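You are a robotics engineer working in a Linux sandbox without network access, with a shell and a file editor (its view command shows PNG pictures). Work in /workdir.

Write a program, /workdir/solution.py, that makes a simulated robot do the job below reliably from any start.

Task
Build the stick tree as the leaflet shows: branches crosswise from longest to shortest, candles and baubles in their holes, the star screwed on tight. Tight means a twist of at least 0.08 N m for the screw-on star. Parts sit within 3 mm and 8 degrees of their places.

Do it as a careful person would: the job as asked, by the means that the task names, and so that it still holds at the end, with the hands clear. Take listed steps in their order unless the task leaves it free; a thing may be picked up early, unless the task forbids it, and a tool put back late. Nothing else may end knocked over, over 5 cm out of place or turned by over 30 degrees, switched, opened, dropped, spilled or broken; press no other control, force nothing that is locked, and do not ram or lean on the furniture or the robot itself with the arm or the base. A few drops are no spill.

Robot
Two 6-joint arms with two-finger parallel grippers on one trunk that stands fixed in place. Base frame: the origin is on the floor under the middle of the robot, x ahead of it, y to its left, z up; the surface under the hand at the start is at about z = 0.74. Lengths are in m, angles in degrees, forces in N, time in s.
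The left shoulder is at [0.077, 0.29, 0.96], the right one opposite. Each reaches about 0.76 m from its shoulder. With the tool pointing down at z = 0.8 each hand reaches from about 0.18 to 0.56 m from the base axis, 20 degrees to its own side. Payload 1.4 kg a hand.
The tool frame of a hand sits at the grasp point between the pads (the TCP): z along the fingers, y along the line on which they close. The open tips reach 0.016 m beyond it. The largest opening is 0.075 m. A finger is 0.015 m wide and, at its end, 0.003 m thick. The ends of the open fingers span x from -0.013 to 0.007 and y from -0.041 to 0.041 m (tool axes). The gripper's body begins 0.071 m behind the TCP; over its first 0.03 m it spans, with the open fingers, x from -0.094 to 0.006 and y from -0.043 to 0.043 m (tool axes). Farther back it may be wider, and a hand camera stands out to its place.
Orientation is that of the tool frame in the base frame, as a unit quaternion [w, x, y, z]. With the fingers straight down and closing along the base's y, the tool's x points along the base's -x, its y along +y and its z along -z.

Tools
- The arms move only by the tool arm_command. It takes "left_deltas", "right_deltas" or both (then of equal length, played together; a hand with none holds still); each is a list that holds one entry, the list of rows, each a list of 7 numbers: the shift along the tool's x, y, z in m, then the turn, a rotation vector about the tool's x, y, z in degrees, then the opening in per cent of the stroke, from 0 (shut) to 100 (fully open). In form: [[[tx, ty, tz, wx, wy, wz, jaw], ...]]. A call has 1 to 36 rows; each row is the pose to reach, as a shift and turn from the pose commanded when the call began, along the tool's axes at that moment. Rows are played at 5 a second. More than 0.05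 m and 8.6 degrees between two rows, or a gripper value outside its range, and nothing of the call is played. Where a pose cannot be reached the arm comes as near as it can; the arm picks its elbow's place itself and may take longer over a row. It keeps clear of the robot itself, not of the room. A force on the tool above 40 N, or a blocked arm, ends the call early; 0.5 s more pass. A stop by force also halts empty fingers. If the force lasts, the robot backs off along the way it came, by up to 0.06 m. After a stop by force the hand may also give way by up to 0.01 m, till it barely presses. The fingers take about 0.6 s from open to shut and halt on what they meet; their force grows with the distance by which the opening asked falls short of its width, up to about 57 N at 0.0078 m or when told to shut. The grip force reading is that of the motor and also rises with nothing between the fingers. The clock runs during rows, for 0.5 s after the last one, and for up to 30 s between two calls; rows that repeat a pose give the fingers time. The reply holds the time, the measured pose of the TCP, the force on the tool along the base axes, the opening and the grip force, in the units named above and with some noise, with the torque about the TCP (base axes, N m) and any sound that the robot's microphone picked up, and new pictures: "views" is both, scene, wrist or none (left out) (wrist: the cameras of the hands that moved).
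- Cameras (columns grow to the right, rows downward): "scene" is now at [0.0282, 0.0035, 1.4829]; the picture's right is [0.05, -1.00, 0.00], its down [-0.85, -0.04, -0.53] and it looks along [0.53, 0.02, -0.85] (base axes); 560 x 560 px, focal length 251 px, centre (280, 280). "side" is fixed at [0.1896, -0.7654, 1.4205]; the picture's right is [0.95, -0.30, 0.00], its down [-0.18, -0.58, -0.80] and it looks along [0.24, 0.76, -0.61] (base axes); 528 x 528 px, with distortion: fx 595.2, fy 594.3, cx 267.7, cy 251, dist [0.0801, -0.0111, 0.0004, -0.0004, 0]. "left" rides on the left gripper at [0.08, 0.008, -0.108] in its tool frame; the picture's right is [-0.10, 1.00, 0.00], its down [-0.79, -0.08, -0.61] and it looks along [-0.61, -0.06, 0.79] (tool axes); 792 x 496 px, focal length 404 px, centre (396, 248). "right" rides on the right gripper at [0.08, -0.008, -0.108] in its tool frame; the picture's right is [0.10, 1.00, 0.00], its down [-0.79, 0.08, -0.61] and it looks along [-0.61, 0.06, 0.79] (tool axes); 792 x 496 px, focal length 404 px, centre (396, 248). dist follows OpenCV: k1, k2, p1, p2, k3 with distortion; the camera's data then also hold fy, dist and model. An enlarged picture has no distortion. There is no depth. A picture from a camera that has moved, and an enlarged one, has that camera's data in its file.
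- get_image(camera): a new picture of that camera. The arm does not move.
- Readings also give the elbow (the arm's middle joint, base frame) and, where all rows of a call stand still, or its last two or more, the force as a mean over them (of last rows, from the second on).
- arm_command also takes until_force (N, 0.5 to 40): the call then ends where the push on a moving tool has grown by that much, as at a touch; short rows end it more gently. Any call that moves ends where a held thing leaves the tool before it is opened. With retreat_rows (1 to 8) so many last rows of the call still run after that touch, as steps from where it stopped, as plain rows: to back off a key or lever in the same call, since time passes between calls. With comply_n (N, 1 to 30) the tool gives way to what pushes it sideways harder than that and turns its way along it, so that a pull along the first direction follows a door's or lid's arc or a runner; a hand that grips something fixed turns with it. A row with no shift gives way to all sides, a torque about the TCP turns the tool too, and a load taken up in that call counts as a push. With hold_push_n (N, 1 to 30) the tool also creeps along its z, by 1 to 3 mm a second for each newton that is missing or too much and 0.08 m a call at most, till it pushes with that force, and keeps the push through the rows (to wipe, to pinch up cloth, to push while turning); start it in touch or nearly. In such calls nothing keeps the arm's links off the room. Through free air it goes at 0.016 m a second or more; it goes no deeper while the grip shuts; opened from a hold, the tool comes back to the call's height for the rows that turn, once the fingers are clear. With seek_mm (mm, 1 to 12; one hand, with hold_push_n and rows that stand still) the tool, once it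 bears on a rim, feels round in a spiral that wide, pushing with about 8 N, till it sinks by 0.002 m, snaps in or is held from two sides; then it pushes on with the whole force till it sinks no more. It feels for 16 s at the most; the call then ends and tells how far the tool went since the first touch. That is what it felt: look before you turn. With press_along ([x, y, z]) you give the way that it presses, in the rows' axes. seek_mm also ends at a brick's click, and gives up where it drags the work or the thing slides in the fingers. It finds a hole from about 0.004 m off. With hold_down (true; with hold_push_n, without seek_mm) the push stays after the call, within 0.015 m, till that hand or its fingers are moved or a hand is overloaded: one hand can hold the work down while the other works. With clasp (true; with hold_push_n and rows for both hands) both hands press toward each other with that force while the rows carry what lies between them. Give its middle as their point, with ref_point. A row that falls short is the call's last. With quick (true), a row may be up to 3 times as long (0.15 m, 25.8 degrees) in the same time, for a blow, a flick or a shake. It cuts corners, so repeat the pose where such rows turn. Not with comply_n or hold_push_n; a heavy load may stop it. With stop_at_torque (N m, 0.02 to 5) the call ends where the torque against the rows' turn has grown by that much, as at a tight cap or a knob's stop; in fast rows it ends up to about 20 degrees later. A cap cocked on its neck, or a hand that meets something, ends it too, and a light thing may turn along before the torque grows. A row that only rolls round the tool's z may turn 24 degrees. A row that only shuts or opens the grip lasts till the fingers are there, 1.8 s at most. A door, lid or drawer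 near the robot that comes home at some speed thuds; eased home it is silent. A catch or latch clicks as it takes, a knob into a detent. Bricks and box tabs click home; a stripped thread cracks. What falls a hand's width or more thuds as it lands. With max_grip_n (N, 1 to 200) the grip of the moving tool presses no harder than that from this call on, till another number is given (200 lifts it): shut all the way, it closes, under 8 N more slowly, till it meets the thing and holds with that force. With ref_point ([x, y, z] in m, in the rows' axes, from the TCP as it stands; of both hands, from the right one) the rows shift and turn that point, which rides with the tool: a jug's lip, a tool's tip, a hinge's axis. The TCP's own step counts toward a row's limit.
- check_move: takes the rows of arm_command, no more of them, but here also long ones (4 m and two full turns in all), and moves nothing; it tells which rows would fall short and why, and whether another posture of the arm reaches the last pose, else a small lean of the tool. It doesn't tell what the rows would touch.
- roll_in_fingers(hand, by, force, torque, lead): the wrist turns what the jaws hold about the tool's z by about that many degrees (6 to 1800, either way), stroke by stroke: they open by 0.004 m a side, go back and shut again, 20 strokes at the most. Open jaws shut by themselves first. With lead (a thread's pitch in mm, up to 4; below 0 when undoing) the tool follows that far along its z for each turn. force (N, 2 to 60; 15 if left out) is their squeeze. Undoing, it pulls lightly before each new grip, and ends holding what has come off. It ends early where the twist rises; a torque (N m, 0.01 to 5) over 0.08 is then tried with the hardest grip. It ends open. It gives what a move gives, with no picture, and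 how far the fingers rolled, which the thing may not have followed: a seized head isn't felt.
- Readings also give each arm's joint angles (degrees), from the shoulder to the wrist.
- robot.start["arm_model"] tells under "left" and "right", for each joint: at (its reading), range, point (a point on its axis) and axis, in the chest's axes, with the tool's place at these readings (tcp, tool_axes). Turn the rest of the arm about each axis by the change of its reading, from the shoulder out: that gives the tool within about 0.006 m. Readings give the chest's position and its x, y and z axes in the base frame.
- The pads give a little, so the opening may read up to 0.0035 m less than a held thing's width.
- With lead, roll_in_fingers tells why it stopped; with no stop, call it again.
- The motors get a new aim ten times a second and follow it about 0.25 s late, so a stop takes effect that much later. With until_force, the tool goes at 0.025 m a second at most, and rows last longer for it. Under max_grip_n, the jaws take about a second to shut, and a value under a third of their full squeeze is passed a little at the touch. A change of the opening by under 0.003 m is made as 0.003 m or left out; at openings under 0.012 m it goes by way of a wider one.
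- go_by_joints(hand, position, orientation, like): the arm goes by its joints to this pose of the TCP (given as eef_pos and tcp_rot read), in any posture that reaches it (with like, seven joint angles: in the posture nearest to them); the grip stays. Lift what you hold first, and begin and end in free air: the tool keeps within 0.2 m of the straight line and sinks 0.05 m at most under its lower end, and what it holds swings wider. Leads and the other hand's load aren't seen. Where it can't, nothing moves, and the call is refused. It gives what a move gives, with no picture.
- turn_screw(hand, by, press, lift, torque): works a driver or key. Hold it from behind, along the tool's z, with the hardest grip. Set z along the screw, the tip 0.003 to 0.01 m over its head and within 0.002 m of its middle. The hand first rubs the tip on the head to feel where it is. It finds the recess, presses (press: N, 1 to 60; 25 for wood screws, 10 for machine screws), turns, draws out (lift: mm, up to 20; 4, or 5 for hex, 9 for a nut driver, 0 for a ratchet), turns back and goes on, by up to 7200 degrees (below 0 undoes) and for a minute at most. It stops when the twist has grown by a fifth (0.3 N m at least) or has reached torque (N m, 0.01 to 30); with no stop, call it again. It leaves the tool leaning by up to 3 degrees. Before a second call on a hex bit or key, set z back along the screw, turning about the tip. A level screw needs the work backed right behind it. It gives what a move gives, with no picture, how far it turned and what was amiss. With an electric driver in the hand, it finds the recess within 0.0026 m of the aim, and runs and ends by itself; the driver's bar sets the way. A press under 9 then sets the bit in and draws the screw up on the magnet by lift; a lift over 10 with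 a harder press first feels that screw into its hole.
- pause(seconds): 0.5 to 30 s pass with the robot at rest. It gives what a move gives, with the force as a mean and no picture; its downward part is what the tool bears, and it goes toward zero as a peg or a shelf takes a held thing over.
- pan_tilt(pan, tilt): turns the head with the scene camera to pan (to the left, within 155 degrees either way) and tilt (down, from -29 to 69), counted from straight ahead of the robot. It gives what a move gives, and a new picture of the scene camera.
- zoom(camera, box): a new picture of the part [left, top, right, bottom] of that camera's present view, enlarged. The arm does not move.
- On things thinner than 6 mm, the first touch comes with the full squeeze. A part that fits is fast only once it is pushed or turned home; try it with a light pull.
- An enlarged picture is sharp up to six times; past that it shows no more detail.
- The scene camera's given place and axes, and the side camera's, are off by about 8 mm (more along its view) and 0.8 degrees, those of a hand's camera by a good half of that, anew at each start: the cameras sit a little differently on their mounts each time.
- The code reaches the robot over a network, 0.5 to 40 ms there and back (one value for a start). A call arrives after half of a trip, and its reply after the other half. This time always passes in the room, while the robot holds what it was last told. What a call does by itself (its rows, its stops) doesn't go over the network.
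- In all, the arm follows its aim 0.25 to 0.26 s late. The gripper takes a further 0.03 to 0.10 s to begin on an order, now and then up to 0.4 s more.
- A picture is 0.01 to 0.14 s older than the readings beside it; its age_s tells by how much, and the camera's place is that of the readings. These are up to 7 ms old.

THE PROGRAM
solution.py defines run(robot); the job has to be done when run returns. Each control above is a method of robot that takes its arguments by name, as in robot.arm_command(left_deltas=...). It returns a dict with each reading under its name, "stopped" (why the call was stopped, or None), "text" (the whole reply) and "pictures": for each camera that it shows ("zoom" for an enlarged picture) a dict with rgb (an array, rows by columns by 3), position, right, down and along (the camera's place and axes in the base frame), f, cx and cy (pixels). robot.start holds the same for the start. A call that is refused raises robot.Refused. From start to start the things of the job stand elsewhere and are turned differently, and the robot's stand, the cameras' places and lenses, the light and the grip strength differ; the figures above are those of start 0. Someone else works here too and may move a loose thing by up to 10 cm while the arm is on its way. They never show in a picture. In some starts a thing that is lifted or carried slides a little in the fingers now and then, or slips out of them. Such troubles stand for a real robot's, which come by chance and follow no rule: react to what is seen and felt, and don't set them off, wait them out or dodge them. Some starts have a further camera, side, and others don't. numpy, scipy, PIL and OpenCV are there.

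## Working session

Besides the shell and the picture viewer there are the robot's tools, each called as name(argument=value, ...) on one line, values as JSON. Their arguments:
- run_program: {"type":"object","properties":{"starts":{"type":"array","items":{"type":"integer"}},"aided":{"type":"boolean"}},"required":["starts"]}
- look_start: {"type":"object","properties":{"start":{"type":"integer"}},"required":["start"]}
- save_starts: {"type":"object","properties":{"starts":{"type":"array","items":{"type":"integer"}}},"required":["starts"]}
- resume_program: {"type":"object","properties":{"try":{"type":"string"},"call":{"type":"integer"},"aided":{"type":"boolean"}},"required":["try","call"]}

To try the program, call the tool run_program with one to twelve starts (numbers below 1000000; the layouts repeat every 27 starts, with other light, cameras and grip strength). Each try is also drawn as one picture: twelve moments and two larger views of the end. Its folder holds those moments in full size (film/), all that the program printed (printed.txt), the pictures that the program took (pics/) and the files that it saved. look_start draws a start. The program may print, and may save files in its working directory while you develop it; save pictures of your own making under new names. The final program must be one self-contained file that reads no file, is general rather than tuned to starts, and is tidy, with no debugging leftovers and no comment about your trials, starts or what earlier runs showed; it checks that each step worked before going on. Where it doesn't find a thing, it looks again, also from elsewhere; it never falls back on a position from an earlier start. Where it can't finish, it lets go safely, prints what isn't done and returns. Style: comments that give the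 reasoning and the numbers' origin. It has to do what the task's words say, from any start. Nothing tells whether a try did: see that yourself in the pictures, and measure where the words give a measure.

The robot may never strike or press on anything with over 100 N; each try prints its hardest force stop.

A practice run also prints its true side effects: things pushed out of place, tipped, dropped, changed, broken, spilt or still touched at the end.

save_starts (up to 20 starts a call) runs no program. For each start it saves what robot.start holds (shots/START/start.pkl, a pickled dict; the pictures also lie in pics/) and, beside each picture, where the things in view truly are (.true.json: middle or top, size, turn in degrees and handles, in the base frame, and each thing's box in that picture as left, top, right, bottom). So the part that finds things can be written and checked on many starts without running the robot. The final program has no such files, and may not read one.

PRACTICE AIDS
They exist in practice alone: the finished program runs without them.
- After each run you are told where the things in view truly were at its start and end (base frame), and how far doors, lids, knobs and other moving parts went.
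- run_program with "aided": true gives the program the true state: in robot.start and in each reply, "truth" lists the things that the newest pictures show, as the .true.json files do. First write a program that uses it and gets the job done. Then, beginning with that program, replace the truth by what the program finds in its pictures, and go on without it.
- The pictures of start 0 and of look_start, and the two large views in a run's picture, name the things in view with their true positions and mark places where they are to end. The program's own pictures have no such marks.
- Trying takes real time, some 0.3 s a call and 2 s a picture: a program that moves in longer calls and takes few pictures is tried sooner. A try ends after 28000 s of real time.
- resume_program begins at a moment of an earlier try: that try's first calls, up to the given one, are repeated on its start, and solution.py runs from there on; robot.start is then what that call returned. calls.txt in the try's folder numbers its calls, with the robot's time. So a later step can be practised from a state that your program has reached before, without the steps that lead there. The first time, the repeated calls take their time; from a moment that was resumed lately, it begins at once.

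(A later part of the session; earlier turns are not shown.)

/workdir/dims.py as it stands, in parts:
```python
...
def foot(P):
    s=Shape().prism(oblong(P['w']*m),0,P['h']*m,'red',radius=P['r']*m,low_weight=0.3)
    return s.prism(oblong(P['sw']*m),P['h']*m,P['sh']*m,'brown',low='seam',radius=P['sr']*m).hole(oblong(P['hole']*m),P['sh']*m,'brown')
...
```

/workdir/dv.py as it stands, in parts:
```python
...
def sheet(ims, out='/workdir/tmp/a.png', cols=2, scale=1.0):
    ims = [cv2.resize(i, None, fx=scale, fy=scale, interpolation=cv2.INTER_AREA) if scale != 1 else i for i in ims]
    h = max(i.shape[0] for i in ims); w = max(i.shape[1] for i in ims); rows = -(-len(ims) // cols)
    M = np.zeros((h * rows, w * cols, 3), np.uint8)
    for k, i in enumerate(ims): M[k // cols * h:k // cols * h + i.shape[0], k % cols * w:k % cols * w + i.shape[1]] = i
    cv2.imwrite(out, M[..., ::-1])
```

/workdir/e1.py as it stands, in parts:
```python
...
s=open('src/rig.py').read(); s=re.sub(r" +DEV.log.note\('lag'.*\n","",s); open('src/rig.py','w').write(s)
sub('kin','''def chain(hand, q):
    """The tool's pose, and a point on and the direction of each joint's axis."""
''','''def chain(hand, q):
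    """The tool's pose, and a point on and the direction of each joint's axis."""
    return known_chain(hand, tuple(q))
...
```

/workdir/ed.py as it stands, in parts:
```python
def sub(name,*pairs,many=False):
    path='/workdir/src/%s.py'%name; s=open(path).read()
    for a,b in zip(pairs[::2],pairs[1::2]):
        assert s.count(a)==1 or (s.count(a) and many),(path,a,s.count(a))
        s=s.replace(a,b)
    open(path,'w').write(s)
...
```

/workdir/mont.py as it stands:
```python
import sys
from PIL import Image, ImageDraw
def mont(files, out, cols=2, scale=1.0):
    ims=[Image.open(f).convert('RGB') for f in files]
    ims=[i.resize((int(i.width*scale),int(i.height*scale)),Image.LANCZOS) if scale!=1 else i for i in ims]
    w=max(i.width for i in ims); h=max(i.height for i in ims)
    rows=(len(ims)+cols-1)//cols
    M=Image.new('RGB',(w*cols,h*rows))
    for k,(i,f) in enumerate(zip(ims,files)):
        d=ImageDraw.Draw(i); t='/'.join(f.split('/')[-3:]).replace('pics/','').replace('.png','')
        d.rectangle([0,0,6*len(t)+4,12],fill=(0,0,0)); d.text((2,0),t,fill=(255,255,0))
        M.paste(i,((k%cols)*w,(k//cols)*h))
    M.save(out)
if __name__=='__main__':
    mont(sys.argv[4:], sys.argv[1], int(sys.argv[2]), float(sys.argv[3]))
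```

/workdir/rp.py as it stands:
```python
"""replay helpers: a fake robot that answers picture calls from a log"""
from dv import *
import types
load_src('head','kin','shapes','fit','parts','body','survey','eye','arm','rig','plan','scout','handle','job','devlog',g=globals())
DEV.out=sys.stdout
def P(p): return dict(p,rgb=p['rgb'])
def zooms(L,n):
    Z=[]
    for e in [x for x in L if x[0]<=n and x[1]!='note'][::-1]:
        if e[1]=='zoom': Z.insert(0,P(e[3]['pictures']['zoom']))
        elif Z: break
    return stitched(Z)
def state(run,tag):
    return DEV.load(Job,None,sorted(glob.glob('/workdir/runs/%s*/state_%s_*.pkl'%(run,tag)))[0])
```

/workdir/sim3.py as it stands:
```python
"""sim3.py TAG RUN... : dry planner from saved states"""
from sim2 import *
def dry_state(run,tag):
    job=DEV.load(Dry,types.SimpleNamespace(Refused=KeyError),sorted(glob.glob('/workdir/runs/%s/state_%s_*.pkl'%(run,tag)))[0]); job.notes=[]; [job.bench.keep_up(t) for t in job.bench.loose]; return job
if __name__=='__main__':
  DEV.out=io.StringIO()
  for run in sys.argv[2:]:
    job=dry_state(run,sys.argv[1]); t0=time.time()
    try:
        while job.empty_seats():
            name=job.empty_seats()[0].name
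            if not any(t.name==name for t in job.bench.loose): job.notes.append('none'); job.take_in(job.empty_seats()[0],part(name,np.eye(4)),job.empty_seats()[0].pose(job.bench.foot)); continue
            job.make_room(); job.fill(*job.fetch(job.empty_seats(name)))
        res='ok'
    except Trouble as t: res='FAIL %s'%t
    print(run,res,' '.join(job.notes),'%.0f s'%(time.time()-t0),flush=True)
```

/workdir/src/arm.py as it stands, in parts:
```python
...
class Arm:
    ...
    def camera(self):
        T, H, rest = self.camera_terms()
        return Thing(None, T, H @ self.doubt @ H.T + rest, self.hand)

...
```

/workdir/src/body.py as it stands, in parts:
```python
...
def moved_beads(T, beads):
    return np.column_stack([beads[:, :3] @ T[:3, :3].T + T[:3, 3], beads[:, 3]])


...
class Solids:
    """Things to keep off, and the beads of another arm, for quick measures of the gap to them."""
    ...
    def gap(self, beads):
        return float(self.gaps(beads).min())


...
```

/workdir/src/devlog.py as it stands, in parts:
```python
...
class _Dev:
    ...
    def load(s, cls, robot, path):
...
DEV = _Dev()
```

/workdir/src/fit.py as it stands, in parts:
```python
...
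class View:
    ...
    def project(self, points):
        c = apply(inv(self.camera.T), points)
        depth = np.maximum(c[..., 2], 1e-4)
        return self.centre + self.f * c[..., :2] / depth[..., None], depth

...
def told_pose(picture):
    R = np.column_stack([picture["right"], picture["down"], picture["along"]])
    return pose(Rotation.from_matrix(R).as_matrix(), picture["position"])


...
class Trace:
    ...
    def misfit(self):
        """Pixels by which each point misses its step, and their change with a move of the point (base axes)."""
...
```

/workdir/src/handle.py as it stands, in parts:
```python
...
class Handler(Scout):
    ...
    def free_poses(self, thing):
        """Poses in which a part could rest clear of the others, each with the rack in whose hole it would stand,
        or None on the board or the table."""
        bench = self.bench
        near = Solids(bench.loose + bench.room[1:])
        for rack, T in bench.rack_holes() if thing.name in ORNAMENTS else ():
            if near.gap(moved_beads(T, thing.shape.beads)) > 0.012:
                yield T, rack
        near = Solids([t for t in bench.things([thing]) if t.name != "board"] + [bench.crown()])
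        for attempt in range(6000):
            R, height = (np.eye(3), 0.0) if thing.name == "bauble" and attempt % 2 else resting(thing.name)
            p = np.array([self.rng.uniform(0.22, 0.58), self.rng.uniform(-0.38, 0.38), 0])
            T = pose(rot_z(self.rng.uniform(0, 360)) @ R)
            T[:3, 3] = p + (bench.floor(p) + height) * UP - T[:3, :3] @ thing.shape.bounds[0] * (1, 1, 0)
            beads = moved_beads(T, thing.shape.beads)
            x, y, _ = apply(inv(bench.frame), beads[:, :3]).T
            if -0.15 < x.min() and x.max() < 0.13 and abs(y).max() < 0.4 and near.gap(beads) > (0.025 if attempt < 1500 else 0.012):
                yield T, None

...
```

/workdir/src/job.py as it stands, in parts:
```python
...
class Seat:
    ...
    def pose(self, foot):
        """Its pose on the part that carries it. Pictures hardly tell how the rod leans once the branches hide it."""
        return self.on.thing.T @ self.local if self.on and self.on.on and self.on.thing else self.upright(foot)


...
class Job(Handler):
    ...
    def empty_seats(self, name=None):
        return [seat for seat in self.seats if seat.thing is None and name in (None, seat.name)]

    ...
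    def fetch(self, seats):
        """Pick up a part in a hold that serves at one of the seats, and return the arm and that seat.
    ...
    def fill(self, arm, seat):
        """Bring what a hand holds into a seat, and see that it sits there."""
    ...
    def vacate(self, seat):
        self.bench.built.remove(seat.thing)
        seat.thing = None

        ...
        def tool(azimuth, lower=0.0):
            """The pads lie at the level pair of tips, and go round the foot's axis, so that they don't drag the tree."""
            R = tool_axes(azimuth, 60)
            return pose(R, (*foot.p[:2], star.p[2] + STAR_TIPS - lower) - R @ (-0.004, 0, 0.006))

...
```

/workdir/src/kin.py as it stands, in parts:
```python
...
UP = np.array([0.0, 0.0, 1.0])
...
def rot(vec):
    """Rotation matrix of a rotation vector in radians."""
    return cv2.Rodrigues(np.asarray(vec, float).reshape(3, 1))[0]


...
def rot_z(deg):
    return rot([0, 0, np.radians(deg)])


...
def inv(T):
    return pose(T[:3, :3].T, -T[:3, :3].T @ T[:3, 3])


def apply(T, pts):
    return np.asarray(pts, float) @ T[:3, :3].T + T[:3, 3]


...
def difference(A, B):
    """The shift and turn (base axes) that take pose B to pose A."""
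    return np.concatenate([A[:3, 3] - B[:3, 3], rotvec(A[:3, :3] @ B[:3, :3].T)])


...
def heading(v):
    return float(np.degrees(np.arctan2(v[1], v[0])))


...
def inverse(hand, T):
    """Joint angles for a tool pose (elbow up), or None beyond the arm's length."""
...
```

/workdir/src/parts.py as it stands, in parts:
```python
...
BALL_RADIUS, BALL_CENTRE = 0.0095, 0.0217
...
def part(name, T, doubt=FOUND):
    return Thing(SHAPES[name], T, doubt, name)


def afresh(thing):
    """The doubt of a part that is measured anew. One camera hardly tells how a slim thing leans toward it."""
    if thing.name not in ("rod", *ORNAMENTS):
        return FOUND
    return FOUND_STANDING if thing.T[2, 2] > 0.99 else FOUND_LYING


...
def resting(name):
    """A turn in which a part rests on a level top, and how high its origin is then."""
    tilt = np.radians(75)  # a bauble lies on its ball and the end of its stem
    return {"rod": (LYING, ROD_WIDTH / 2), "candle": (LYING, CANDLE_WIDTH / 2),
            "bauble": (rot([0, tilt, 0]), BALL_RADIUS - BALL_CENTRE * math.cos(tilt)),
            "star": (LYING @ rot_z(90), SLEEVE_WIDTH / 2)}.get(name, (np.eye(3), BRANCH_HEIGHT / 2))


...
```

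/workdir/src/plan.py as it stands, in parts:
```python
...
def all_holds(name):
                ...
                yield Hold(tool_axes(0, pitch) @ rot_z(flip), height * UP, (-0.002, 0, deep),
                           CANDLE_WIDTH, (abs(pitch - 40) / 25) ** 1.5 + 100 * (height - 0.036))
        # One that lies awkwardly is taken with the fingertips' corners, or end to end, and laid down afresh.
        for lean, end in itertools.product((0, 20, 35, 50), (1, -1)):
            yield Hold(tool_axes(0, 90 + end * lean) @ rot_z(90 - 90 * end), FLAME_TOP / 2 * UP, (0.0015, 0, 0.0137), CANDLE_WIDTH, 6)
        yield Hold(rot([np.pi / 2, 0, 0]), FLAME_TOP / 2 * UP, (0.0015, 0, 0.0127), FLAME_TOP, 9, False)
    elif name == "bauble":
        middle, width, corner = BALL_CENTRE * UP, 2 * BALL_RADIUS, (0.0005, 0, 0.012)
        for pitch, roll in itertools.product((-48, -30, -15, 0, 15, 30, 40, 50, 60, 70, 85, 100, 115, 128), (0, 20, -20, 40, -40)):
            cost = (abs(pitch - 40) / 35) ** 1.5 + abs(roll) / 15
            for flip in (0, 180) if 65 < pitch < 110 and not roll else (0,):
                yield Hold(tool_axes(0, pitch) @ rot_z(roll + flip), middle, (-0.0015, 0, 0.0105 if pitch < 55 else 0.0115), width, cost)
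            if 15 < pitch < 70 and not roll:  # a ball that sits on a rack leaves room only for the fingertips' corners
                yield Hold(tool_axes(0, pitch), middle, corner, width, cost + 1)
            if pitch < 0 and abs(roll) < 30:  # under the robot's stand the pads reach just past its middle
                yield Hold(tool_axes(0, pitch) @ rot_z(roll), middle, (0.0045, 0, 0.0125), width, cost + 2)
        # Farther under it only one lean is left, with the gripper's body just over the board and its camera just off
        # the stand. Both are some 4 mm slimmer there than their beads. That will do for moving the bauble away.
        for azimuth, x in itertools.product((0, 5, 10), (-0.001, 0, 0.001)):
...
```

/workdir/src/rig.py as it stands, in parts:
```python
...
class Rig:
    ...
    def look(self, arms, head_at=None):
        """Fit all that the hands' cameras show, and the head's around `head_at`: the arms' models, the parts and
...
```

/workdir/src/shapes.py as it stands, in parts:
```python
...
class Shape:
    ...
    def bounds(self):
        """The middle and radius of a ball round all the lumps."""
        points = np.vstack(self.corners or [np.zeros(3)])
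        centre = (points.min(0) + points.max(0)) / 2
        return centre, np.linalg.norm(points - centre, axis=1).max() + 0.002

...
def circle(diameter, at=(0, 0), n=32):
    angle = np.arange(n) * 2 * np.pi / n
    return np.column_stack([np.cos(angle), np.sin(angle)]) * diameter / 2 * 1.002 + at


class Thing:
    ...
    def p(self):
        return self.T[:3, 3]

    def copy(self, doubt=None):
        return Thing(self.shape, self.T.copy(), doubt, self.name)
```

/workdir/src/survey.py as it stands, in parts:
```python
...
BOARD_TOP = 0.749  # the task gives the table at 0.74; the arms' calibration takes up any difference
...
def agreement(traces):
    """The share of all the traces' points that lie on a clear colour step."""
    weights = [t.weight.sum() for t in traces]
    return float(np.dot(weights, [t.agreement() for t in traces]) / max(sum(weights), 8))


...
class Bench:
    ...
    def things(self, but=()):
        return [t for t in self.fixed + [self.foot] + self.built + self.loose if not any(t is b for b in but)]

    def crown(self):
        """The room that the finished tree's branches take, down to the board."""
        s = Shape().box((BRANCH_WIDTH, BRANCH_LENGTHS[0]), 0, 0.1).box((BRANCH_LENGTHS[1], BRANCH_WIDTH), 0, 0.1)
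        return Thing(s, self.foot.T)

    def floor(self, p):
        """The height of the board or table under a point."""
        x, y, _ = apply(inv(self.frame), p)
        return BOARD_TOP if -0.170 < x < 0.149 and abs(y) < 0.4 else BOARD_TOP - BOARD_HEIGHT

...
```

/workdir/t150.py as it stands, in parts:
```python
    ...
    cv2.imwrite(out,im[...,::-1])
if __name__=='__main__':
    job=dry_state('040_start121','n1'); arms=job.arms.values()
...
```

```bash
cd /workdir && sed -n '/^class Rig/,/def look/p' src/rig.py | sed -n '/def hand_picture/,$p'; sed -n '/    def camera(self/,$p' src/arm.py; sed -n '/^def fit(/,/^def [g-z]/p' src/fit.py; sed -n 1,12p src/rig.py
```

```text
    def hand_picture(self, arm):
        picture = self.robot.get_image(camera=arm.hand)["pictures"][arm.hand]
        arm.moved([], nearest_angles(arm.hand, told_pose(picture) @ inv(arm.told_mount), arm.read))
        return picture

    def head_view(self, points, size=None):
        """An enlarged picture from the head that holds the points, stitched from several if need be."""
        f, centre, width = self.head_lens
        local = apply(inv(self.head.T), points)
        uv = centre + f * local[:, :2] / local[:, 2:]
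        size = size or int(np.clip(np.ptp(uv, axis=0).max(), width / 6 + 1, width))
        edges = []
        for low, high in zip(np.clip(uv.min(0), 0, width), np.clip(uv.max(0), 0, width)):
            n = max(1, int(np.ceil((high - low - 12) / (size - 10))))
            starts = np.linspace(low, high - size, n) if n > 1 else np.array([(low + high - size) / 2])
            edges.append(np.clip(starts, 0, width - size).astype(int).tolist())
        pictures = [self.robot.zoom(camera="scene", box=[x, y, x + size, y + size])["pictures"]["zoom"]
                    for x, y in itertools.product(*edges)]
        return View(stitched(pictures), self.head)

    def find_held(self, arm, views, others):
        """A part may have slid between the pads, and pivoted about the line on which they close; a ball may also
        have swung sideways. Another pose than the known one has to explain some edge points more."""
        tool, views, ball = arm.tool(), [view.fixed() for view in views], arm.held.name == "bauble"
        about = apply(arm.grip, BALL_CENTRE * UP) if ball else 0.008 * UP

        def tried(grip, doubt, search, cost):
            guess = Thing(arm.held.shape, tool @ grip, in_axes(tool[:3, :3], doubt))
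            traces = fit([(view, guess) for view in views], others, search, (3, 2, 1.2), 5)
            return sum(t.weight.sum() for t in traces) * (agreement(traces) - 0.3) - cost, agreement(traces), guess.T

        def promise(turn):
            guess = Thing(arm.held.shape, tool @ turned(arm.grip, turn, about))
            traces = [Trace(view, guess, others, 3 + view.pixels(0.006, guess.p), 5) for view in views]
            return sum(t.weight.sum() * (t.best_shift(2)[1] - 0.2) for t in traces if t.n) - 3 * np.linalg.norm(turn)

        found = [tried(arm.grip, GRIPPED, 0, 0)]
        if found[0][1] < 0.82:
            turns = np.radians(list(itertools.product((0, 11, -11, 22, -22) if ball else (0,), (0, 7, -7, 15, -15, 25, -25, 40, -40), (0,))))
            found += [tried(turned(arm.grip, turn, about), ROLLING if ball else SLIDING, 0.008, 2 + 5 * np.linalg.norm(turn))
                      for turn in sorted(turns, key=promise)[-4:]]
        best = max(found, key=lambda f: f[0])
        DEV.say('   held', arm.held.name, np.round([f[:2] for f in found], 2).tolist(), (difference(inv(tool) @ best[2], arm.grip) * 1000).round(1))
        return best[2]

    def find_camera(self, arm, picture):
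        """Fit an arm's model to a picture while it is still rough, from several starts within its doubt."""
        found = []
        for attempt in range(8):
            camera = arm.camera()
            camera.T = displaced(camera.T, self.rng.multivariate_normal(np.zeros(6), camera.doubt) * (attempt > 0))
            view, things = View(picture, camera), [t.copy(t.doubt) for t in self.bench.things()]
            traces = fit([(view, t) for t in things if view.shows(t)], self.covers({arm.hand: camera}), None, (5, 4, 2, 1.2))
            found.append((agreement(traces), camera))
            if found[-1][0] > 0.85:
                break
        score, camera = max(found, key=lambda f: f[0])
        DEV.say('   camera', arm.hand, np.round([f[0] for f in found], 2), 'unsure %.1f' % (1000 * arm.unsure))
        if score > 0.7:
            arm.learn(camera)

    def look(self, arms, head_at=None):
    def camera(self):
        T, H, rest = self.camera_terms()
        return Thing(None, T, H @ self.doubt @ H.T + rest, self.hand)

    @property
    def unsure(self):
        """How far (m) a point near the hand may be from where the model has it."""
        return math.sqrt(np.diag(self.camera().doubt) @ np.repeat((1, 0.2 ** 2), 3))

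    def learn(self, camera):
        """A Kalman step from a fitted camera. The fit began with this model's doubt, which is taken out again."""
        T, H, rest = self.camera_terms()
        before = H @ self.doubt @ H.T + rest
        gain = self.doubt @ H.T @ np.linalg.inv(before)
        self.model = self.model + gain @ difference(camera.T, T)
        self.doubt = self.doubt - gain @ (before - camera.covariance) @ gain.T
        self.adopt()
def fit(pairs, others=(), search=0.0, rounds=(4, 2, 1.2), spacing=7):
    """Move the things and cameras that have a doubt until the edges lie on the pictures' colour steps.

    `pairs` are (view, thing); `search` (m; None: as the doubts allow) is how far each may be off at first, and
    `rounds` the pixels within which a step is sought after that. All that moved gets its remaining
    `covariance`. Returns the traces."""
    things = list({id(t): t for _, t in pairs}.values())
    blockers = things + [o for o in others if not any(o is t for t in things)]
    free = list({id(x): x for v, t in pairs for x in (v.camera, t, t.carrier) if x and x.doubt is not None}.values())
    slot = {id(x): slice(6 * i, 6 * i + 6) for i, x in enumerate(free)}
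    prior = {id(x): x.T.copy() for x in free}
    stiffness = [np.linalg.inv(doubt_matrix(x.doubt)) for x in free]
    traces, H = [], np.eye(6 * len(free))
    for turn, width in enumerate(rounds):
        traces = []
        for view, thing in pairs:
            wide = 0 if turn else leeway(view, thing) if search is None else search
            trace = Trace(view, thing, blockers, int(2.5 * width) + 2 + view.pixels(wide, thing.p), spacing)
            if trace.n:
                trace.pick(width, trace.best_shift(int(width))[0] if wide else (0, 0))
            traces.append(trace)
        for inner in range(5 if free else 0):
            H, g = np.zeros((6 * len(free),) * 2), np.zeros(6 * len(free))
            for x, K in zip(free, stiffness):
                s = slot[id(x)]
                H[s, s] += K
                g[s] += K @ difference(x.T, prior[id(x)])
            for trace in traces:
                camera, carrier = trace.view.camera, trace.thing.carrier
                movers = [(trace.thing, 1)] + ([] if carrier is camera else [(carrier, 1), (camera, -1)])
                movers = [(x, sign) for x, sign in movers if id(x) in slot]
                if not trace.n or not movers:
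                    continue
                miss, rate, points = trace.misfit()
                scale = max(0.5 * width, 0.6) if inner > 1 else max(width, np.median(abs(miss)))
                # Neighbouring points share their errors, so each counts as good to 1 px only.
                w = trace.trust / (1 + (miss / scale) ** 2)
                J = np.hstack([sign * np.hstack([rate, cross(points - x.p, rate)]) for x, sign in movers])
                index = np.r_[tuple(slot[id(x)] for x, _ in movers)]
                H[np.ix_(index, index)] += J.T @ (J * w[:, None])
                g[index] += J.T @ (w * miss)
            move = -np.linalg.solve(H, g)
            for x in free:
                old, x.T = x.T, displaced(x.T, move[slot[id(x)]])
                for rider in (t for t in blockers if t.carrier is x):
                    rider.T = x.T @ inv(old) @ rider.T
                    if id(rider) in prior:
                        prior[id(rider)] = x.T @ inv(old) @ prior[id(rider)]
    covariance = np.linalg.inv(H)
    for x in free:
        x.covariance = covariance[slot[id(x)], slot[id(x)]]
    return traces
# ---------------------------------------------------------------- moving and looking


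# How far a held part may lie from where it was last seen, in the tool's axes: the pads keep it centred and aligned.
GRIPPED = ((0.0015, 0.0005, 0.0015), (1, 2, 1))
SLIDING = ((0.005, 0.0005, 0.005), (1.5, 5, 1.5))
ROLLING = ((0.005, 0.002, 0.005), 5)
ROUGH = 0.003  # an arm's model that is less sure than this needs a wide search in the picture


class Trouble(Exception):
    """A step did not go as it was planned."""
```

```bash
cd /workdir && cat > t152.py <<'E'
from rp import *
from PIL import Image
DEV.look=lambda *a: None
def pic(run,name):
    d=json.load(open(f'runs/{run}/pics/{name}.json')); d['rgb']=np.array(Image.open(f'runs/{run}/pics/{name}.png').convert('RGB')); return d
def overlay(view,traces,box,k):
    x0,y0,x1,y1=box; im=cv2.resize(view.rgb[y0:y1,x0:x1].astype(np.uint8),None,fx=k,fy=k,interpolation=cv2.INTER_CUBIC)
    return im
if __name__=='__main__':
  ims=[]
  for name in ('654_left','664_left','698_left'):
    job=state('040_start120','n17'); p=pic('038_start120',name); arm=job.arms['left']
    job.robot=types.SimpleNamespace(get_image=lambda camera: dict(pictures={camera:p}))
    job.vacate(job.seats[13])
    arm.read=inverse('left',told_pose(p)@inv(arm.told_mount)); print(np.degrees(arm.read).round(),'unsure',arm.unsure)
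    seat=min(job.seats[14:17],key=lambda s:np.linalg.norm(s.thing.p-arm.tool()[:3,3])); print(job.seats.index(seat),seat.thing.p,arm.tool().round(3))
    t=seat.thing; job.vacate(seat); job.bench.loose.append(t); t.doubt=afresh(t); c0=arm.camera().T; T0=t.T
    keep=[]; DEV.look=lambda s,v,tr: keep.extend(tr)
    print('trusted',job.look([arm]),t.score,t.seen,(difference(t.T,T0)*1000).round(1),'cam',(difference(arm.camera().T,c0)*1000).round(1))
    print([(x.thing.name,x.n,round(x.agreement(),2)) for x in keep if x.n])
    v=job.views[0]; im=cv2.resize(p['rgb'],None,fx=2,fy=2)
    for x in keep:
        if x.n:
            for u,w in v.project(x.misfit()[2])[0]: cv2.circle(im,(int(2*u),int(2*w)),2,(0,255,255),-1)
    ims.append(im[:560,600:1584])
  sheet(ims,cols=2)
E
export OMP_NUM_THREADS=1; python t152.py
```

```text
[ -65.   35.   -7. -100.   78.   32.] unsure 0.0007161074888059415
16 [ 0.4526 -0.059   0.8963] [[-0.103 -0.237  0.966  0.411]
 [-0.019  0.972  0.236 -0.069]
 [-0.994  0.006 -0.105  0.949]
 [ 0.     0.     0.     1.   ]]
trusted True 0.5931408909650949 13 [ 5.8  1.2  0.  -0.   0.1 -3.7] cam [-0.3 -0.7  0.2 -0.7 -0.4 -1.5]
[('rod', 1, 0.0), ('branch 4', 22, 1.0), ('branch 5', 96, 0.86), ('branch 6', 72, 0.51), ('branch 7', 57, 0.21), ('branch 8', 39, 0.68), ('candle', 1, 0.0), ('candle', 2, 0.0), ('bauble', 16, 0.0), ('bauble', 7, 0.0), ('bauble', 13, 0.59)]
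[-62.  36.  10. -57.  65.  56.] unsure 0.0007077194662412944
16 [ 0.4526 -0.059   0.8963] [[-0.343 -0.233  0.91   0.415]
 [-0.077  0.972  0.22  -0.067]
 [-0.936  0.006 -0.352  0.955]
 [ 0.     0.     0.     1.   ]]
trusted True 0.46695709228515625 14 [0. 0. 0. 0. 0. 0.] cam [-0.2 -0.4  0.6 -0.9 -2.2  0.1]
[('rod', 3, 0.0), ('branch 2', 2, 1.0), ('branch 4', 16, 1.0), ('branch 5', 102, 0.67), ('branch 6', 73, 0.68), ('branch 7', 63, 0.69), ('branch 8', 46, 0.68), ('candle', 4, 0.0), ('candle', 4, 0.5), ('bauble', 18, 0.12), ('bauble', 5, 0.0), ('bauble', 14, 0.21)]
[-62.  36.  10. -58.  66.  56.] unsure 0.0007088454891639287
16 [ 0.4526 -0.059   0.8963] [[-0.33  -0.239  0.913  0.416]
 [-0.074  0.971  0.227 -0.067]
 [-0.941  0.007 -0.338  0.955]
 [ 0.     0.     0.     1.   ]]
trusted True 0.625 16 [ 2.5  0.1 -0.3 -0.   0.1 -0. ] cam [-0.2 -0.6  0.4 -1.5 -1.4 -0.6]
[('rod', 3, 0.0), ('branch 4', 13, 0.96), ('branch 5', 102, 0.74), ('branch 6', 73, 0.63), ('branch 7', 62, 0.73), ('branch 8', 47, 0.66), ('candle', 4, 0.0), ('candle', 3, 0.0), ('bauble', 19, 0.08), ('bauble', 5, 0.0), ('bauble', 16, 0.62)]
```

View /workdir/tmp/a.png

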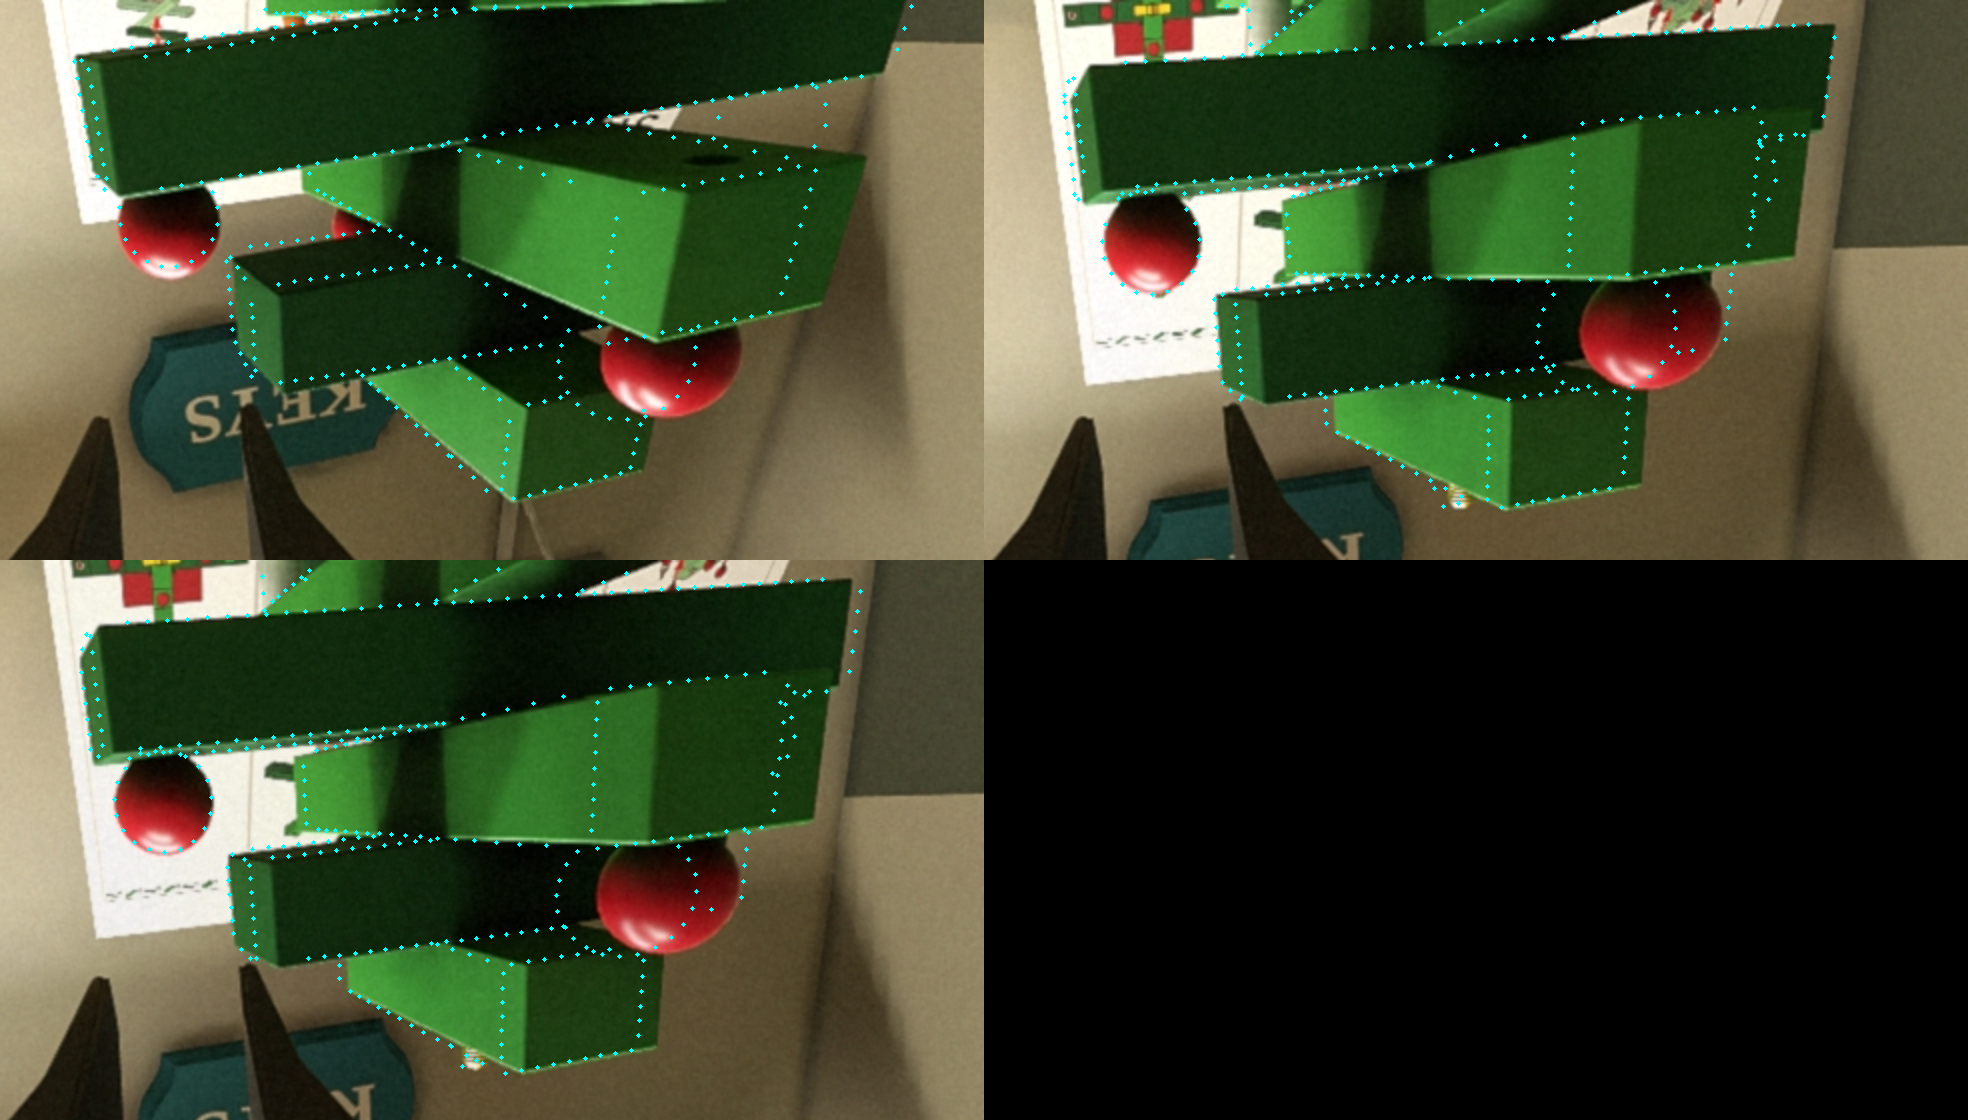

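```bash
cd /workdir && for r in runs/03[0-2]_* runs/040_*; do [ -f $r/dev.txt ] && echo $(basename $r) $(grep -E "fetch bauble" $r/dev.txt | awk '{printf "%s:%s ",$4,$7}') '|' $(grep -A8 "fetch bauble 13" $r/dev.txt | grep "pick bauble" | awk '{printf "%s/%s/%s ",$5,$7,$9}'); done | awk '$2 !~ /^13/' | cut -c1-170; cat runs/038_start124/printed.txt | uniq -c; ls runs/038_start124/pics | grep png | awk -F_ '{print $1+0, $2}' | sort -n | grep -v zoom | tail -60 | sed 's/.png//' | tr '\n' ' '
```

```text
030_start34 14:2.0 13:6.3 15:2.5 16:6.4 | 0.95/21/0.0010 1.00/24/0.0009
030_start43 14:7.6 14:3.4 14:3.4 13:9.7 15:2.8 16:2.4 | 0.95/21/0.0007 0.87/23/0.0013
030_start48 14:2.0 13:7.7 13:10.0 15:4.7 16:4.7 | 0.93/20/0.0004 0.93/23/0.0008 1.00/22/0.0010 0.99/18/0.0005
031_start63 14:3.4 14:3.9 15:3.9 13:8.6 16:7.6 | 1.00/24/0.0007 1.00/25/0.0004
031_start70 14:2.1 13:10.1 13:9.3 16:2.5 | 0.99/23/0.0004 0.99/26/0.0008 0.91/23/0.0031 0.64/24/0.0005
031_start73 14:2.2 13:11.4 16:4.7 15:3.2 | 0.96/24/0.0011 0.94/26/0.0011
031_start79 |
032_start79 |
032_start84 |
032_start91 |
032_start99 |
040_start124 14:2.1 13:9.9 15:10.5 16:8.2 15:2.5 16:2.5 16:4.2 | 0.95/24/0.0005 0.99/25/0.0008
040_start151 14:10.3 14:4.2 13:7.8 15:2.6 16:2.4 | 0.97/23/0.0016 0.97/25/0.0010
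      2 Trouble: the bauble has slid in the fingers.
      9 Trouble: there is no way to take the bauble.
      1 Stopped, because there is no way to take the bauble. Not done: bauble in its place, star in its place, star screwed tight, last check.
595 left 596 right 600 left 601 right 604 right 608 left 611 right 614 right 616 right 626 right 627 left 631 right 632 left 635 right 636 left 640 right 641 left 644 right 645 left 648 right 649 left 654 right 655 left 657 right 658 left 661 right 662 left 671 right 672 left 677 right 678 left 681 right 682 left 691 right 692 left 697 right 698 left 700 right 701 left 703 right 704 left 708 right 709 left 718 right 719 left 729 right 730 left 738 right 739 left 741 right 742 left 746 right 747 left 750 left 762 right 770 right 777 right 784 right 791 right 798 right 
```

```bash
cd /workdir && P=runs/038_start124/pics; python mont.py tmp/a.png 4 0.5 $P/614_right.png $P/616_right.png $P/626_right.png $P/627_left.png $P/661_right.png $P/662_left.png $P/681_right.png $P/682_left.png $P/703_right.png $P/704_left.png $P/729_right.png $P/730_left.png $P/741_right.png $P/742_left.png $P/746_right.png $P/747_left.png $P/750_left.png $P/762_right.png $P/770_right.png $P/798_right.png
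```

```text
(no output)
```

View /workdir/tmp/a.png

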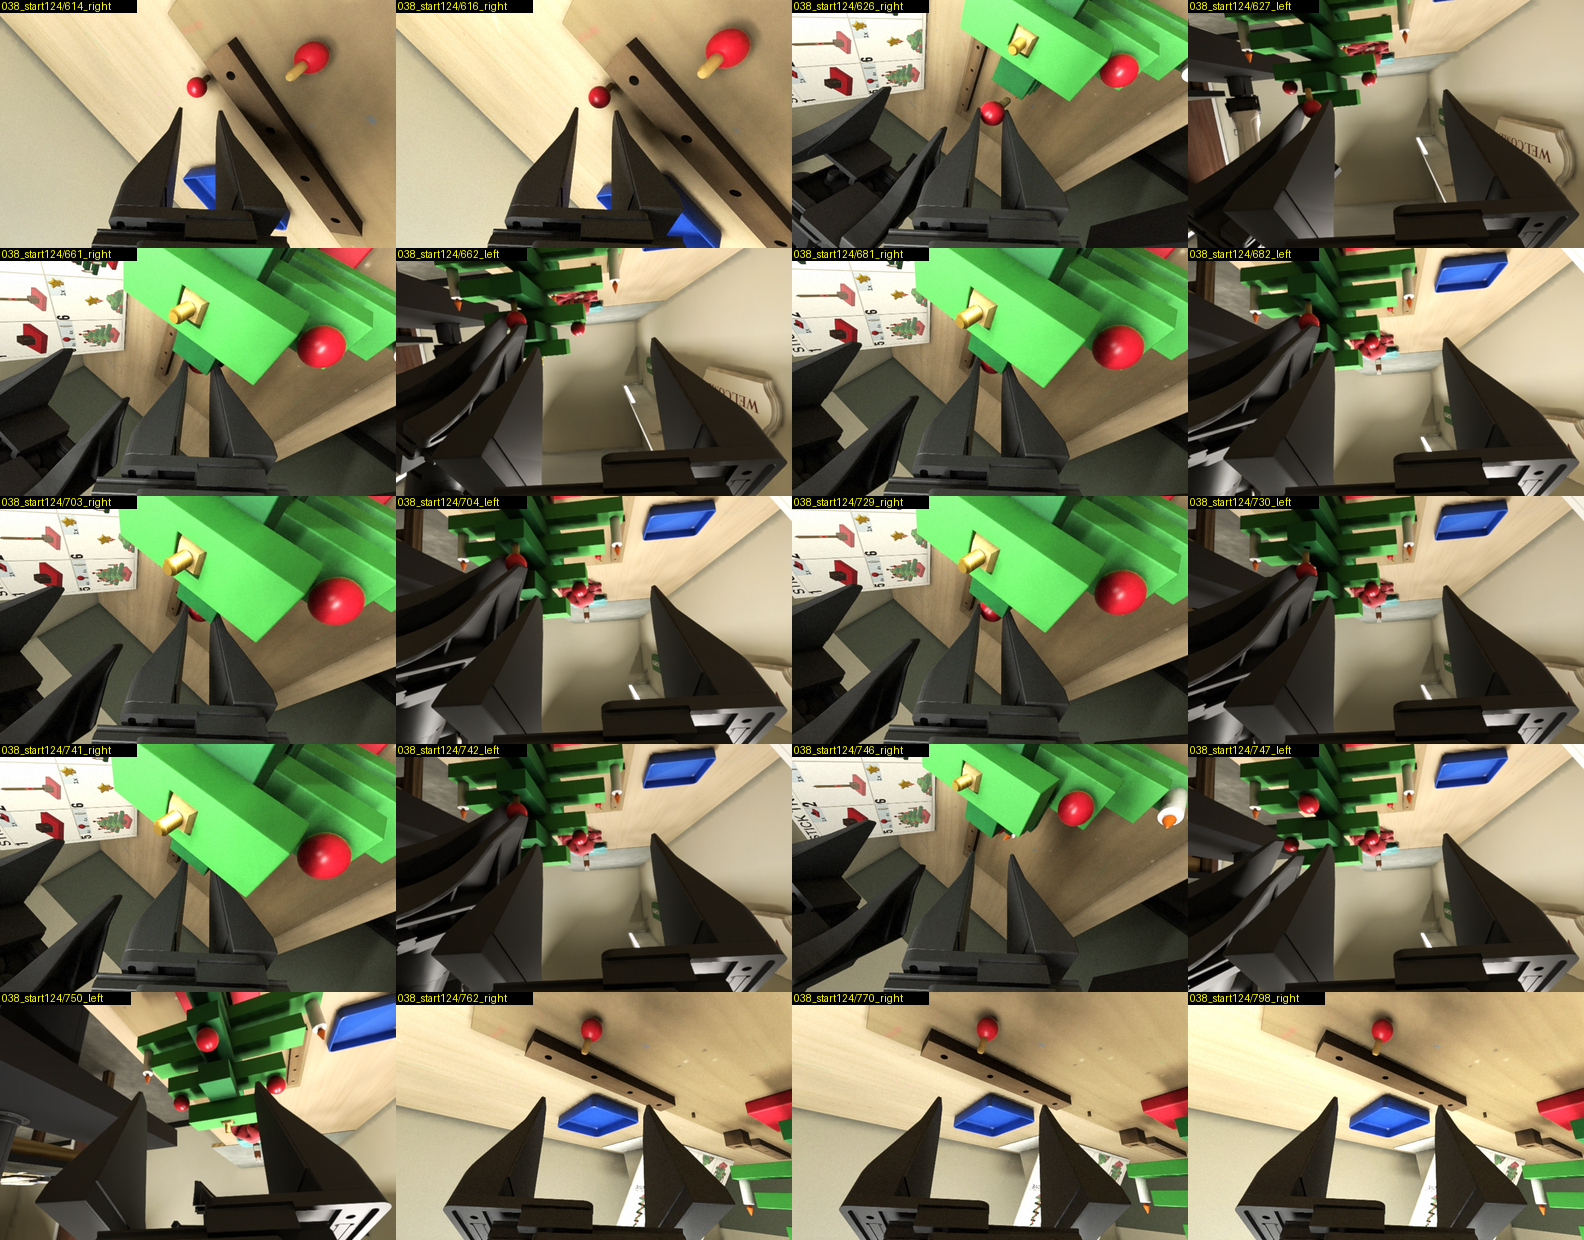

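```bash
cd /workdir && cp -r src src_bak16 && cat > t153.py <<'E'
"""t153.py N seed tilt.. : last bauble at random places/postures"""
from sim3 import *
DEV.out=io.StringIO()
RUNS=['040_start%d'%s for s in (119,125,120,124,121,128,129,130)]
def case(seed,tilt):
    rng=np.random.default_rng(seed); job=dry_state(RUNS[seed%len(RUNS)],'n16'); b=job.bench
    b.loose=[t for t in b.loose if t.name!='bauble']
    while True:
        p=b.frame[:3,3]+(rng.uniform(-.2,.19),rng.uniform(-.44,.44),0); p[2]=b.floor(p)+{0:BALL_CENTRE,75:BALL_RADIUS}.get(tilt,0.009)
        t=part('bauble',pose(rot_z(rng.uniform(0,360))@rot([0,np.radians(tilt),0]),p)@pose(None,-BALL_CENTRE*UP)); B=moved_beads(t.T,t.shape.beads)
        if len({b.floor(x+d) for x in B[:,:3] for d in (0.008,-0.008)})==1 and 0.22<p[0]<0.6 and abs(p[1])<0.45 and Solids([x for x in b.things() if x.name!='board']+[b.crown()]).gap(B)>0.004: break
    b.loose.append(t); return job,t
if __name__=='__main__':
  for tilt in map(int,sys.argv[3:]):
    out=[]; t0=time.time()
    for seed in range(int(sys.argv[2]),int(sys.argv[2])+int(sys.argv[1])):
        job,t=case(seed,tilt); p=t.p.copy()
        try: job.fill(*job.fetch(job.empty_seats('bauble'))); out.append(str(sum('mv' in n for n in job.notes)))
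        except Trouble as e: out.append('X'); print('  fail',seed,e,p.round(3),(p-job.bench.foot.p).round(3),job.notes)
    print(tilt,''.join(out),'%.0f s'%(time.time()-t0),flush=True)
E
export OMP_NUM_THREADS=1; (timeout 500 python t153.py 24 0 158 > tmp/o1.txt &  timeout 500 python t153.py 24 0 112 > tmp/o2.txt; wait); cat tmp/o1.txt tmp/o2.txt; grep -E "TROUBLE|shift bauble|fetch bauble|put down bauble|examine|endangered bauble" runs/040_start124/dev.txt | cut -c1-140
```

```text
  fail 0 there is no way to take the bauble [ 0.441 -0.267  0.778] [ 0.035 -0.204  0.029] []
  fail 1 there is no way to take the bauble [ 0.583 -0.125  0.778] [ 0.13  -0.077  0.029] []
  fail 3 there is no way to take the bauble [ 0.506 -0.291  0.778] [ 0.034 -0.359  0.029] []
  fail 4 there is no way to take the bauble [0.548 0.034 0.769] [0.16  0.012 0.02 ] []
  fail 5 there is no way to take the bauble [0.589 0.17  0.769] [0.189 0.126 0.02 ] []
  fail 6 there is no way to take the bauble [0.346 0.332 0.769] [-0.049  0.435  0.02 ] []
  fail 9 there is no way to take the bauble [0.58  0.319 0.778] [0.127 0.367 0.029] []
  fail 10 there is no way to take the bauble [0.308 0.009 0.778] [-0.147  0.006  0.029] []
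  fail 11 there is no way to take the bauble [0.328 0.074 0.778] [-0.144  0.005  0.029] []
  fail 12 there is no way to take the bauble [ 0.257 -0.118  0.778] [-0.131 -0.139  0.029] []
  fail 14 there is no way to take the bauble [ 0.521 -0.218  0.778] [ 0.126 -0.115  0.029] []
  fail 16 there is no way to take the bauble [0.253 0.108 0.778] [-0.153  0.171  0.029] []
  fail 17 there is no way to take the bauble [ 0.402 -0.304  0.778] [-0.051 -0.256  0.029] []
  fail 20 there is no way to take the bauble [ 0.292 -0.017  0.778] [-0.097 -0.039  0.029] []
  fail 23 there is no way to take the bauble [0.549 0.163 0.778] [0.064 0.119 0.029] []
158 XX1XXXX12XXXX1X1XX11X11X 168 s
  fail 1 there is no way to take the bauble [ 0.594 -0.122  0.766] [ 0.141 -0.074  0.017] []
  fail 20 there is no way to take the bauble [ 0.283 -0.026  0.766] [-0.105 -0.047  0.017] []
112 1X101111111110011001X001 144 s
[46] examine bauble [ 0.638 -0.267  0.74 ] 0.98 25 up 1.00 False
[48] examine bauble [ 0.581 -0.242  0.75 ] 0.97 26 up 1.00 False
[462] fetch bauble 14 left cost 2.1 play 0.008 hold [-8.  0. 29.] [ 0.64  0.   -0.77]
[492] fetch bauble 13 left cost 9.9 play 0.008 hold [-6.  0. 32.] [ 0.54  0.   -0.84]
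[538] fetch bauble 15 right cost 10.5 play 0.008 hold [-8.  0. 31.] [ 0.64  0.   -0.77]
[541] TROUBLE the bauble is not where it was
[548] examine bauble [ 0.583 -0.24   0.751] 0.91 22 up 0.22 True
[551] examine bauble [ 0.58  -0.234  0.754] 0.87 22 up 0.21 False
[551] fetch bauble 16 right cost 8.2 play 0.004 hold [-10.   0.  27.] [ 0.94  0.   -0.34]
[667] TROUBLE the bauble does not find its hole
[693] put down bauble score 0.88 off 0.0182 29.7 
[693] shift bauble right [ 0.516 -0.264  0.75 ] [ 0.338 -0.105  0.749] 
[716] put down bauble score 1.00 off 0.0023 11.4 
[716] fetch bauble 15 left cost 2.5 play 0.008 hold [-8.  0. 29.] [ 0.64  0.   -0.77]
[742] fetch bauble 16 right cost 2.5 play 0.008 hold [-8.  0. 29.] [ 0.64  0.   -0.77]
[756] TROUBLE the bauble sits badly in the fingers
[785] put down bauble score 0.99 off 0.0035 0.3 rack
[785] fetch bauble 16 right cost 4.2 play 0.008 hold [-9.  0. 30.] [ 0.77  0.   -0.64]
```

```bash
cd /workdir && cat ed.py && sed -n '/^def resting/,/^def [a-q]/p' src/parts.py | head -16 && python - <<'E'
from ed import *
sub('plan','''100, 115, 128), (0, 20, -20, 40, -40)):
            cost = (abs(pitch - 40) / 35) ** 1.5 + abs(roll) / 15
            for flip in (0, 180) if 65 < pitch < 110 and not roll else (0,):''','''100, 115, 128, 142), (0, 20, -20, 40, -40)):
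            cost = (abs(pitch - 40) / 35) ** 1.5 + abs(roll) / 15
            for flip in (0, 180) if pitch > 65 and abs(roll) < (30 if pitch > 110 else 10) else (0,):''')
sub('handle','''            R, height = (np.eye(3), 0.0) if thing.name == "bauble" and attempt % 2 else resting(thing.name)
            p = np.array([self.rng.uniform(0.22, 0.58), self.rng.uniform(-0.38, 0.38), 0])
            T = pose(rot_z(self.rng.uniform(0, 360)) @ R)
            T[:3, 3] = p + (bench.floor(p) + height) * UP - T[:3, :3] @ thing.shape.bounds[0] * (1, 1, 0)
            beads = moved_beads(T, thing.shape.beads)
            x, y, _ = apply(inv(bench.frame), beads[:, :3]).T
            if -0.15 < x.min() and x.max() < 0.13 and abs(y).max() < 0.4 and near.gap(beads) > (0.025 if attempt < 1500 else 0.012):
                yield T, None''','''            R, height = ways[attempt % len(ways)]
            *p, yaw = self.rng.uniform((0.22, -0.38, 0), (0.58, 0.38, 360))
            if attempt > 4500 and thing.name.startswith("branch"):  # a crowded board has room only round where it lay
                *p, yaw = self.rng.normal((*thing.lay[:2, 3], heading(thing.lay[:, 0])), (0.03, 0.03, 6))
            T = pose(rot_z(yaw) @ R)
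            T[:3, 3] = (*p, BOARD_TOP + height) - T[:3, :3] @ thing.shape.bounds[0] * (1, 1, 0)
            beads = moved_beads(T, thing.shape.beads)
            x, y, _ = apply(inv(bench.frame), beads[:, :3]).T
            on_board = -0.15 < x.min() and x.max() < 0.14 and abs(y.mean()) < 0.388 and abs(y).max() < 0.42
            if on_board and near.gap(beads) > (0.025 if attempt < 1500 else 0.012):
                yield T, None''')
E
sed -n '/^class Thing/,/^def /p' src/*.py | head -40
```

```text
def sub(name,*pairs,many=False):
    path='/workdir/src/%s.py'%name; s=open(path).read()
    for a,b in zip(pairs[::2],pairs[1::2]):
        assert s.count(a)==1 or (s.count(a) and many),(path,a,s.count(a))
        s=s.replace(a,b)
    open(path,'w').write(s)
def cut(name,start,end,new):
    path='/workdir/src/%s.py'%name; s=open(path).read(); a=s.index(start); b=s.index(end,a+1) if end else len(s)
    open(path,'w').write(s[:a]+new+s[b:])
def resting(name):
    """A turn in which a part rests on a level top, and how high its origin is then."""
    tilt = np.radians(75)  # a bauble lies on its ball and the end of its stem
    return {"rod": (LYING, ROD_WIDTH / 2), "candle": (LYING, CANDLE_WIDTH / 2),
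            "bauble": (rot([0, tilt, 0]), BALL_RADIUS - BALL_CENTRE * math.cos(tilt)),
            "star": (LYING @ rot_z(90), SLEEVE_WIDTH / 2)}.get(name, (np.eye(3), BRANCH_HEIGHT / 2))


def fixtures(frame):
class Thing:
    """A shape at a pose. `doubt` is how far a fit may expect it to be off: metres along and degrees
    about the base axes, or their covariance; None holds it fast. It moves along with its `carrier`."""

    def __init__(self, shape, T, doubt=None, name="", carrier=None):
        self.shape, self.T, self.doubt, self.name, self.carrier = shape, T, doubt, name, carrier
        self.seen, self.score = 0, 0.0  # its edge points in the last look, and the share of them that fitted
        self.found_from, self.votes = None, {}  # for a bauble whose posture is open

    @property
    def p(self):
        return self.T[:3, 3]

    def copy(self, doubt=None):
        return Thing(self.shape, self.T.copy(), doubt, self.name)
# ---------------------------------------------------------------- finding the parts

BOARD_TOP = 0.749  # the task gives the table at 0.74; the arms' calibration takes up any difference


def stitched(pictures):
```

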